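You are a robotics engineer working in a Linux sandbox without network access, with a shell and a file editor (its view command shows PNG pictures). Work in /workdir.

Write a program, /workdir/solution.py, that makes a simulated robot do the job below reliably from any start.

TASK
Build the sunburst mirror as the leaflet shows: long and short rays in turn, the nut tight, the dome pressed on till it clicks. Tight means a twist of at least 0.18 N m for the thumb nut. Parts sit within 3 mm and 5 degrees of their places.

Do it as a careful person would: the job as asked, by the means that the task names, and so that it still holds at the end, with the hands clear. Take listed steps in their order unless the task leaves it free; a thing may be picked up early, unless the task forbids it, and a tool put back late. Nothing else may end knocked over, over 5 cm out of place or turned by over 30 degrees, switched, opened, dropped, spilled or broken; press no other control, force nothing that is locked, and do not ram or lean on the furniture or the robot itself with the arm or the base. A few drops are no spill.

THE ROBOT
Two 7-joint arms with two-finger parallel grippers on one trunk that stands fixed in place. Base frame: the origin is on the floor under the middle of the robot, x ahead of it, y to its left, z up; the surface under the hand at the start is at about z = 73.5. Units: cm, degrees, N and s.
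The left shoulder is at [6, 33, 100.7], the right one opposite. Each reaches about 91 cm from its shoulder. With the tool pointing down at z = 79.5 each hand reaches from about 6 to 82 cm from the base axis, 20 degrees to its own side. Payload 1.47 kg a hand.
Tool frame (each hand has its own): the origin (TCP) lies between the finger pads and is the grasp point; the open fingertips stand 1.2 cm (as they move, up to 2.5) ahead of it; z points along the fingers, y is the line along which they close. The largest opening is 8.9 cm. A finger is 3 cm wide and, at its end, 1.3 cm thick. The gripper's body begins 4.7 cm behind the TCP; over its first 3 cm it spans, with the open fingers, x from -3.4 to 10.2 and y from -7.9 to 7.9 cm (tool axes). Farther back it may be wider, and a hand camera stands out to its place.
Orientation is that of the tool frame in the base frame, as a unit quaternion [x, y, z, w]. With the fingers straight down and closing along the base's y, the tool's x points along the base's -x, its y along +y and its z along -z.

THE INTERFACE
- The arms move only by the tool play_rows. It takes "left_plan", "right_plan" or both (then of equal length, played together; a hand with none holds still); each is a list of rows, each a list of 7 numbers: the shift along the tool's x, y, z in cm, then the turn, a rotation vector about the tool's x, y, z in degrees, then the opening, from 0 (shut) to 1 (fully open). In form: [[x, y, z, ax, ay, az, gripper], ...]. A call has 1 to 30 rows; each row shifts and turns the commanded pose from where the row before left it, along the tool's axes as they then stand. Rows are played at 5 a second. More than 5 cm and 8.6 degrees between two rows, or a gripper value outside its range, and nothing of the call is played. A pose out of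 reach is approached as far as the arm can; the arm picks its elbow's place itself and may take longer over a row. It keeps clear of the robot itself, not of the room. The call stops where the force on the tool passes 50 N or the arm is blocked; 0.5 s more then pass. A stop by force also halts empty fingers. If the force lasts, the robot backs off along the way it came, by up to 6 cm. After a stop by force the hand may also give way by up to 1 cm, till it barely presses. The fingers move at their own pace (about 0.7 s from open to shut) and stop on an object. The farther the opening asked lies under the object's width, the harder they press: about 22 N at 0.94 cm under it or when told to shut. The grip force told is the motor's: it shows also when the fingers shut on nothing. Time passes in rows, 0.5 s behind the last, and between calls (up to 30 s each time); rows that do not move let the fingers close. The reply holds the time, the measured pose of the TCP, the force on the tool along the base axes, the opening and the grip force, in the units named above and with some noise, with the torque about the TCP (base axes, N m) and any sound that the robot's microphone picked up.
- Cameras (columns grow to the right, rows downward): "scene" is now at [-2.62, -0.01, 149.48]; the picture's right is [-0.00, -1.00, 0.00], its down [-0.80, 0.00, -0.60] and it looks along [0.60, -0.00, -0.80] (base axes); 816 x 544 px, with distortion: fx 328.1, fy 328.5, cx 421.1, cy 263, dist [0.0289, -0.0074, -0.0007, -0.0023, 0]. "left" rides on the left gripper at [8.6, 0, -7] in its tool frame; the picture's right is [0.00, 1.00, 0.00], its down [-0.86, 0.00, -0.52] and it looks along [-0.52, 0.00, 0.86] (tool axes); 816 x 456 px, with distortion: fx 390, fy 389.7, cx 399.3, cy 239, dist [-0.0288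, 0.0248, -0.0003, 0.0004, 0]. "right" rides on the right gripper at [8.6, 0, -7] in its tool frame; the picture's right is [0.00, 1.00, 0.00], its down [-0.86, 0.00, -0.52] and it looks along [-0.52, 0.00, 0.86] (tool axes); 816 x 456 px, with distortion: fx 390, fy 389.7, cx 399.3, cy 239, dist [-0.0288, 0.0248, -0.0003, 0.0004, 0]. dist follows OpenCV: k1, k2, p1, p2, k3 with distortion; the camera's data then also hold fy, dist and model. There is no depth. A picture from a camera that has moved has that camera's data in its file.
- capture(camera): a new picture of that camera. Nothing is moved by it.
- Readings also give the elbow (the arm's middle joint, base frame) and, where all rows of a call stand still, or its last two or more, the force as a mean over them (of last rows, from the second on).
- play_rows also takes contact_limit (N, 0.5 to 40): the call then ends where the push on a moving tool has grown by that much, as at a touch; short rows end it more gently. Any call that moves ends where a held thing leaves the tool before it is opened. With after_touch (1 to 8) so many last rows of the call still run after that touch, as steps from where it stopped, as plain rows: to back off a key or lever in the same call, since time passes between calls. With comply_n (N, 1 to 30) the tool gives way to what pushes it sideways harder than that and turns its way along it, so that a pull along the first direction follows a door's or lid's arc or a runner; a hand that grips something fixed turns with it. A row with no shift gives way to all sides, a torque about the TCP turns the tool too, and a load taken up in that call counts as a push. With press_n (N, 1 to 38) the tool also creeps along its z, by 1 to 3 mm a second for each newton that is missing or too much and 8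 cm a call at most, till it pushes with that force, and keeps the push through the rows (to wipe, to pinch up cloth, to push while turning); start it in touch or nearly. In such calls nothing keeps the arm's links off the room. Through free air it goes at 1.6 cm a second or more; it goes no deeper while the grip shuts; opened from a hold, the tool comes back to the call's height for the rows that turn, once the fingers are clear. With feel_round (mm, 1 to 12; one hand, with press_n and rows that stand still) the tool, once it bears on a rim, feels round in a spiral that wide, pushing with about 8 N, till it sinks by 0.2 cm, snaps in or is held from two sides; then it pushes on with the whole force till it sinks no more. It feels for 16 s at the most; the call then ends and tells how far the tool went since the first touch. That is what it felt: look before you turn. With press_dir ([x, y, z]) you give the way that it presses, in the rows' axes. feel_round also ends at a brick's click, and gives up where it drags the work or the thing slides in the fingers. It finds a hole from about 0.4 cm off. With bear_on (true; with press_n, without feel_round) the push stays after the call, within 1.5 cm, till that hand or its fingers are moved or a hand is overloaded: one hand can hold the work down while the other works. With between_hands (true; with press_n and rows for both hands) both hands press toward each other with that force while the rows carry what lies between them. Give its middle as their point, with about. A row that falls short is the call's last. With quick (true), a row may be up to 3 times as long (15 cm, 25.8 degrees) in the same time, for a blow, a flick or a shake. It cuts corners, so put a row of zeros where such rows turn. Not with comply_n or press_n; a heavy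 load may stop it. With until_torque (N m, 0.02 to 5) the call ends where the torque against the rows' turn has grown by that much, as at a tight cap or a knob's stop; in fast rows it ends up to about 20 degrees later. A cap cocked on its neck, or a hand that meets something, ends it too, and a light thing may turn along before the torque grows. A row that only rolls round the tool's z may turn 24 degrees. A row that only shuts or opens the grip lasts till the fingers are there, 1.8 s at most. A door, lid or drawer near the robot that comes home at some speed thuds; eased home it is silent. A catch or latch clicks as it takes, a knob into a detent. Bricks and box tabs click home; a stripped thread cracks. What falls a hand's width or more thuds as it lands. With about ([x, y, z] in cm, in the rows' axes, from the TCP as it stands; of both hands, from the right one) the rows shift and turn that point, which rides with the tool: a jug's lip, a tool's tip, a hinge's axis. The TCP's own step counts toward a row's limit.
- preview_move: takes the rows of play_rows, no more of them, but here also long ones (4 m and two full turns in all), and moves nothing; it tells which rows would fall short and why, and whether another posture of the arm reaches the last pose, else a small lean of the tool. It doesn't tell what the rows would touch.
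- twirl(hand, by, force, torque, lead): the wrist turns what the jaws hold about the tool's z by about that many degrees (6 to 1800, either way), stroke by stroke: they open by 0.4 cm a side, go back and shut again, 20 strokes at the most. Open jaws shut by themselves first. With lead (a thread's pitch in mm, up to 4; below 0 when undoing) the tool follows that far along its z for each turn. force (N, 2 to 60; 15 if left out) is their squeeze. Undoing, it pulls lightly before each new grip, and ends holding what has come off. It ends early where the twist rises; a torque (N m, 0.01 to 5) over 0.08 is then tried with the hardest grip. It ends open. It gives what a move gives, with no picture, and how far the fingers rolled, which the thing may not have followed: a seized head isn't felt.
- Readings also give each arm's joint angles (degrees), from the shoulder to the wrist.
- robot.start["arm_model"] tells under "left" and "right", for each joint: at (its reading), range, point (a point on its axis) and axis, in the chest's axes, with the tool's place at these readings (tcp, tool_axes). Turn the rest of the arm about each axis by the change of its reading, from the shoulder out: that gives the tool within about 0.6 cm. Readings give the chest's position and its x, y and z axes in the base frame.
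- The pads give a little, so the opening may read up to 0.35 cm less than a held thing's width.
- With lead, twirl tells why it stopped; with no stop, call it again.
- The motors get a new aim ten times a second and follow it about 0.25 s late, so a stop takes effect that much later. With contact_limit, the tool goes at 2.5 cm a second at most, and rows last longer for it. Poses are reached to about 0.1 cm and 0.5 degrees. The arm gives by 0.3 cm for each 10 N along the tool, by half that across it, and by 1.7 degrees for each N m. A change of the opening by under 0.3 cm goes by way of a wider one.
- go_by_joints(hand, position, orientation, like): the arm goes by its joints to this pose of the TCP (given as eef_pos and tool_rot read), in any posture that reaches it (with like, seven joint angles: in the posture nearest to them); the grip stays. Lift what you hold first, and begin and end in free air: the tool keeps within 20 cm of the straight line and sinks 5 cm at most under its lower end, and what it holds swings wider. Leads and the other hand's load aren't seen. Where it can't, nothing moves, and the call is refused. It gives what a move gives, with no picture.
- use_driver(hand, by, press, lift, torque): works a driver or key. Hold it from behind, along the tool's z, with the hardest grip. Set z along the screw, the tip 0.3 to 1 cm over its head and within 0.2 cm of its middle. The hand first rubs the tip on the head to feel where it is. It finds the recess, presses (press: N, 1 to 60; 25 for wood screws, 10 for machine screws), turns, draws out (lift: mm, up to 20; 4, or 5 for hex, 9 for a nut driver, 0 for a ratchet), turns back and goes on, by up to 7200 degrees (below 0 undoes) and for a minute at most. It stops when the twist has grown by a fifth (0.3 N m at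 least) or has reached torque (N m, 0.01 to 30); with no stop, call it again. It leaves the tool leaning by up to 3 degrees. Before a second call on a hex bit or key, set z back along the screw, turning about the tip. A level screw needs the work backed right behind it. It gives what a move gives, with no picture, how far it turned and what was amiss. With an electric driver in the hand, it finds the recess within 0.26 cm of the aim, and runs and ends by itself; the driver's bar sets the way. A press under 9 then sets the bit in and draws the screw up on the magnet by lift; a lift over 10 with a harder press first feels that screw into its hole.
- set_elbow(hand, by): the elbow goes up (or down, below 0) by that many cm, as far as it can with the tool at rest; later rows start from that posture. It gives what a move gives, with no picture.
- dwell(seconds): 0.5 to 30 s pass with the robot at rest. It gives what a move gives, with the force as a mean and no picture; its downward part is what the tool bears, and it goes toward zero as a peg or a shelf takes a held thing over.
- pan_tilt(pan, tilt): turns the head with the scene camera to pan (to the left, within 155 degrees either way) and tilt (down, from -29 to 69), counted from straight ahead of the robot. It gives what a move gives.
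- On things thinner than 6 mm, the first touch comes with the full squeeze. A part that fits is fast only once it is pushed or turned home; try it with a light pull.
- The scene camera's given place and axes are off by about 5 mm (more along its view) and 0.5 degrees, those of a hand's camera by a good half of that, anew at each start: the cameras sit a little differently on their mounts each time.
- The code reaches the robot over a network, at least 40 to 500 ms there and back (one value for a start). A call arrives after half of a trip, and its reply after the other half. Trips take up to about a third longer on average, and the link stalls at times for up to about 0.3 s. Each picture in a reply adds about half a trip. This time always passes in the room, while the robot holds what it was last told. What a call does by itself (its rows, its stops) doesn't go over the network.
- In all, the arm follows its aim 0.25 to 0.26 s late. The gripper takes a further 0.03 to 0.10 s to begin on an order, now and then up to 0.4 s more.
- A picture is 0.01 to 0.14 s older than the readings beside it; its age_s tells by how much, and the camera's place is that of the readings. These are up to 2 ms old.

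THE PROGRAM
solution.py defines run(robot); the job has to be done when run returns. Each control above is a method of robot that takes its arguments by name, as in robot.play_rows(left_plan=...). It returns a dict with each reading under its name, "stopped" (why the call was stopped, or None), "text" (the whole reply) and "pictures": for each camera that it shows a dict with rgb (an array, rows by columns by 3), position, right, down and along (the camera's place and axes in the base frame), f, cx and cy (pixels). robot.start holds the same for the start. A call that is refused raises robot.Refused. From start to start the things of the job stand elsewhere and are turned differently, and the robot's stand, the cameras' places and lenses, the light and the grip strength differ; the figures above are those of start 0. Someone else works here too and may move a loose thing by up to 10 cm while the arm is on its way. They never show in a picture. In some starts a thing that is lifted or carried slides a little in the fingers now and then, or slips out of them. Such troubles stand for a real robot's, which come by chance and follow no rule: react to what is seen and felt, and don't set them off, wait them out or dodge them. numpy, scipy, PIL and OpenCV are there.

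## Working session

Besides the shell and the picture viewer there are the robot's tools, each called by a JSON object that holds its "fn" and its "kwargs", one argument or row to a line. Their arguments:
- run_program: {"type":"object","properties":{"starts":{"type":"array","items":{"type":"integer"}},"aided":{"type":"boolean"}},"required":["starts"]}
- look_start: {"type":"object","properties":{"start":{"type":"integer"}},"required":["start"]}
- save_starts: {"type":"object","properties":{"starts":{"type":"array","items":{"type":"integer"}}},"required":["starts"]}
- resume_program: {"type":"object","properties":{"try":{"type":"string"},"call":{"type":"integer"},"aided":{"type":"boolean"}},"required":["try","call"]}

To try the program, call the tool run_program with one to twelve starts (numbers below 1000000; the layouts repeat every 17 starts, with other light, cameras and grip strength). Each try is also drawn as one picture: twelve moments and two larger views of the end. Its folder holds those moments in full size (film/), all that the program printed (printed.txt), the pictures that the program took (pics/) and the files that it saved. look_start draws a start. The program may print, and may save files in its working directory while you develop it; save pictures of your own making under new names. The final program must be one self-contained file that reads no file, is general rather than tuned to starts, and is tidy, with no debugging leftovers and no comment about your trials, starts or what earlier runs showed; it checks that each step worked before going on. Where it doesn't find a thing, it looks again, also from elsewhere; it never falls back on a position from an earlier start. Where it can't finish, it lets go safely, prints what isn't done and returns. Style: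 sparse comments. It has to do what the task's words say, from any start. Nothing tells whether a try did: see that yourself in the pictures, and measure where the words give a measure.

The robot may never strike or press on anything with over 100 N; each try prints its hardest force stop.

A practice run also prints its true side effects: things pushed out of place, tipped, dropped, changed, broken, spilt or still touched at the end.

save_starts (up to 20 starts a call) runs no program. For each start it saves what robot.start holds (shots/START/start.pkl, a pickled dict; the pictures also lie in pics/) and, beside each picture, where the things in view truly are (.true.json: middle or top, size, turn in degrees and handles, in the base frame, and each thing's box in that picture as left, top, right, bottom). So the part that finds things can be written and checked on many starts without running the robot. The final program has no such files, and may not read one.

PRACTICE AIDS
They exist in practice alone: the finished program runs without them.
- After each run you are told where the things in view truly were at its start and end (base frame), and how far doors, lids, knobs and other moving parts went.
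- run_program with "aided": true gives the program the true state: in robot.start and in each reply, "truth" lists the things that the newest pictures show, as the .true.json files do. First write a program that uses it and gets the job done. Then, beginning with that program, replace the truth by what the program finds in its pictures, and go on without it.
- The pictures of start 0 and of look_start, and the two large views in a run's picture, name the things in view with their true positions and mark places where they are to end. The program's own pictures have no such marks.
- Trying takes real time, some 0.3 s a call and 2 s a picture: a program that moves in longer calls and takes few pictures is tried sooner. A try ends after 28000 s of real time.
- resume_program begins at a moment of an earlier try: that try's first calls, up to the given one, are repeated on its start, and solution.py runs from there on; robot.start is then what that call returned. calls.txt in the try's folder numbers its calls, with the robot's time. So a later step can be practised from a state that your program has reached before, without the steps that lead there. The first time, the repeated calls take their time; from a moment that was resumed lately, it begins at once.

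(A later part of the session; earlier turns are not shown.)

View /workdir/tmp/ends.png

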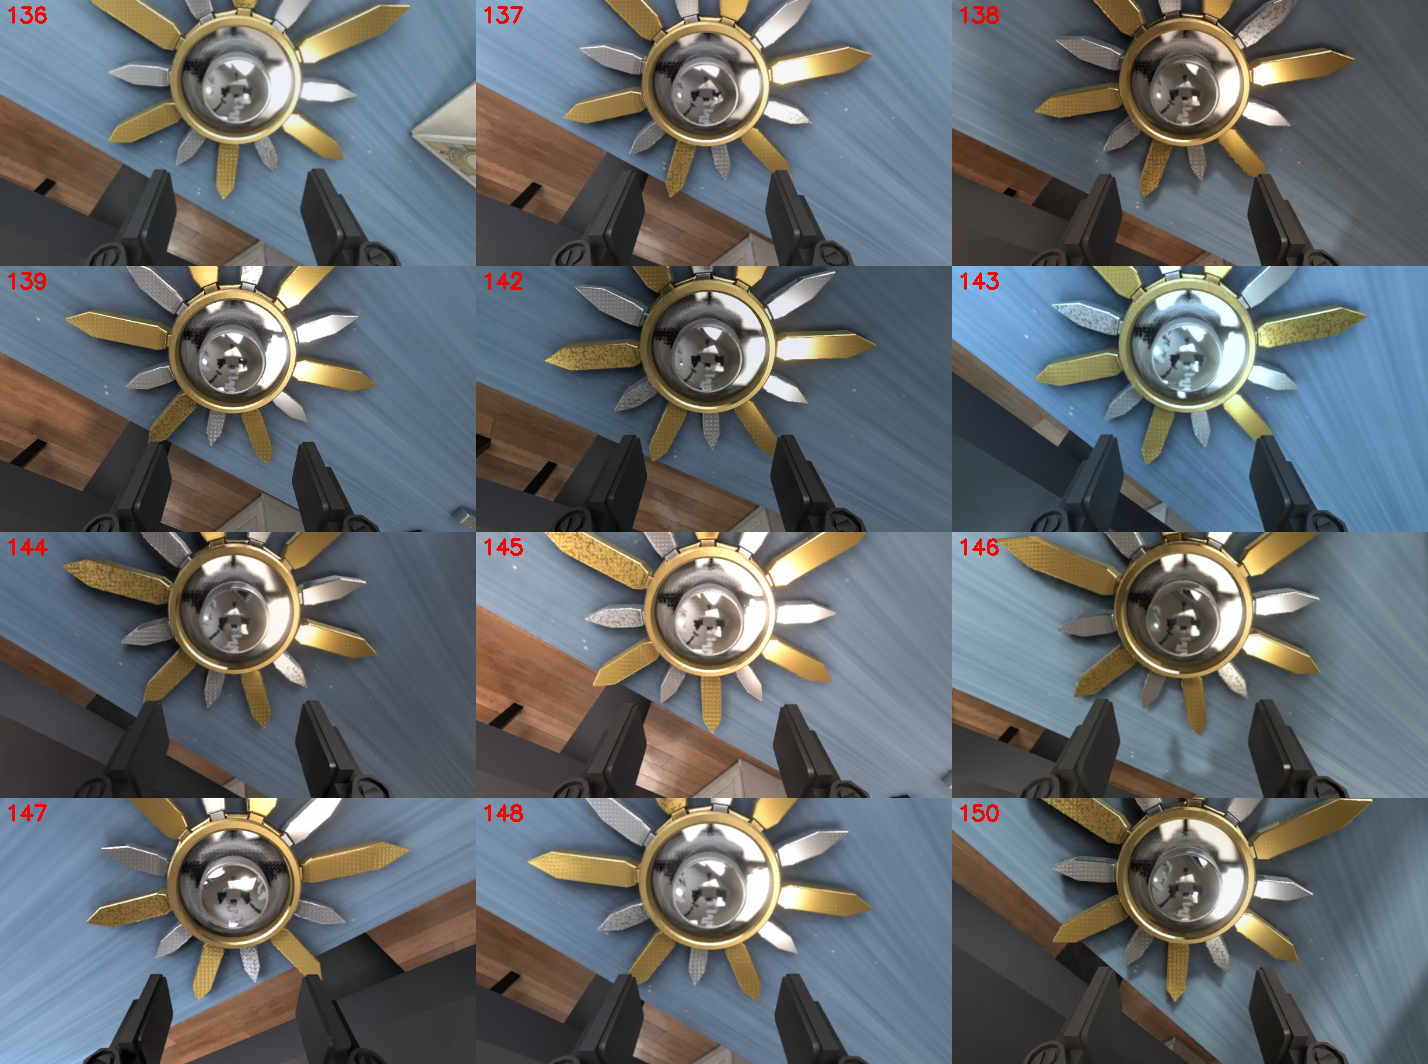

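View /workdir/runs/040_start139/film.png

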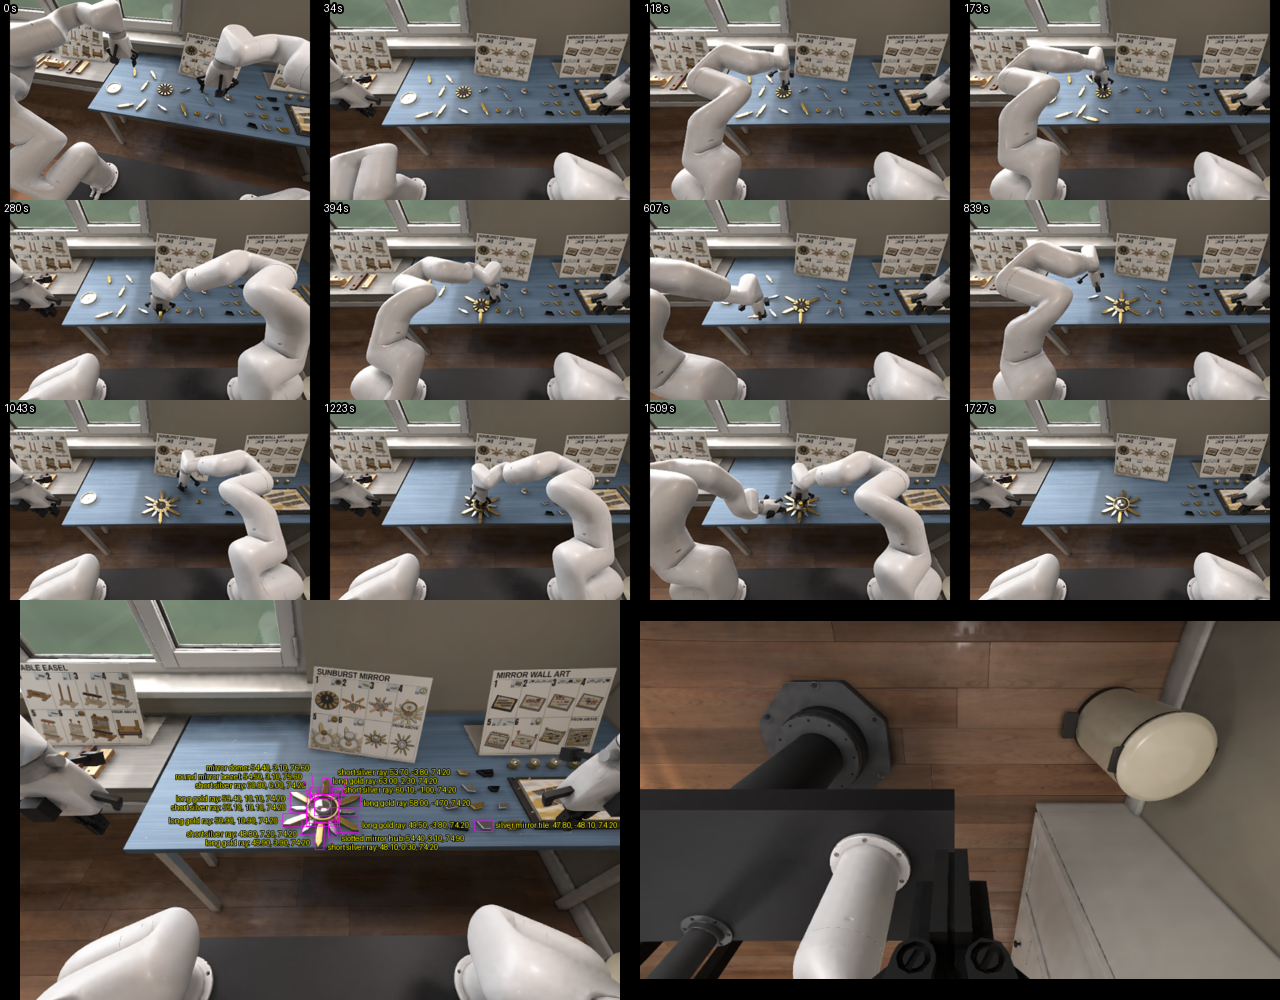

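```bash
cd /workdir; cmp solution.py runs/040_start139/solution.py && echo "identical to the tested file"; grep -n -i "open(\|imwrite\|pickle\|truth\|note(\|debug\|trial\|todo" solution.py; grep -n "^import\|^from" solution.py; head -8 solution.py; grep -c "held thing left\|not in the fingers" runs/040_*/printed.txt
```

```text
identical to the tested file
2:import itertools
3:from collections import Counter
4:from dataclasses import dataclass, field, replace
6:import cv2
7:import numpy as np
8:from scipy import fft, ndimage
9:from scipy.optimize import least_squares, linear_sum_assignment
10:from scipy.spatial.transform import Rotation
"""Builds the sunburst mirror. Units: cm, degrees, N; positions are in the base frame."""
import itertools
from collections import Counter
from dataclasses import dataclass, field, replace

import cv2
import numpy as np
from scipy import fft, ndimage
runs/040_start136/printed.txt:0
runs/040_start137/printed.txt:0
runs/040_start138/printed.txt:0
runs/040_start139/printed.txt:0
runs/040_start142/printed.txt:1
runs/040_start143/printed.txt:2
runs/040_start144/printed.txt:0
runs/040_start145/printed.txt:2
runs/040_start146/printed.txt:0
runs/040_start147/printed.txt:0
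runs/040_start148/printed.txt:1
runs/040_start150/printed.txt:0
```

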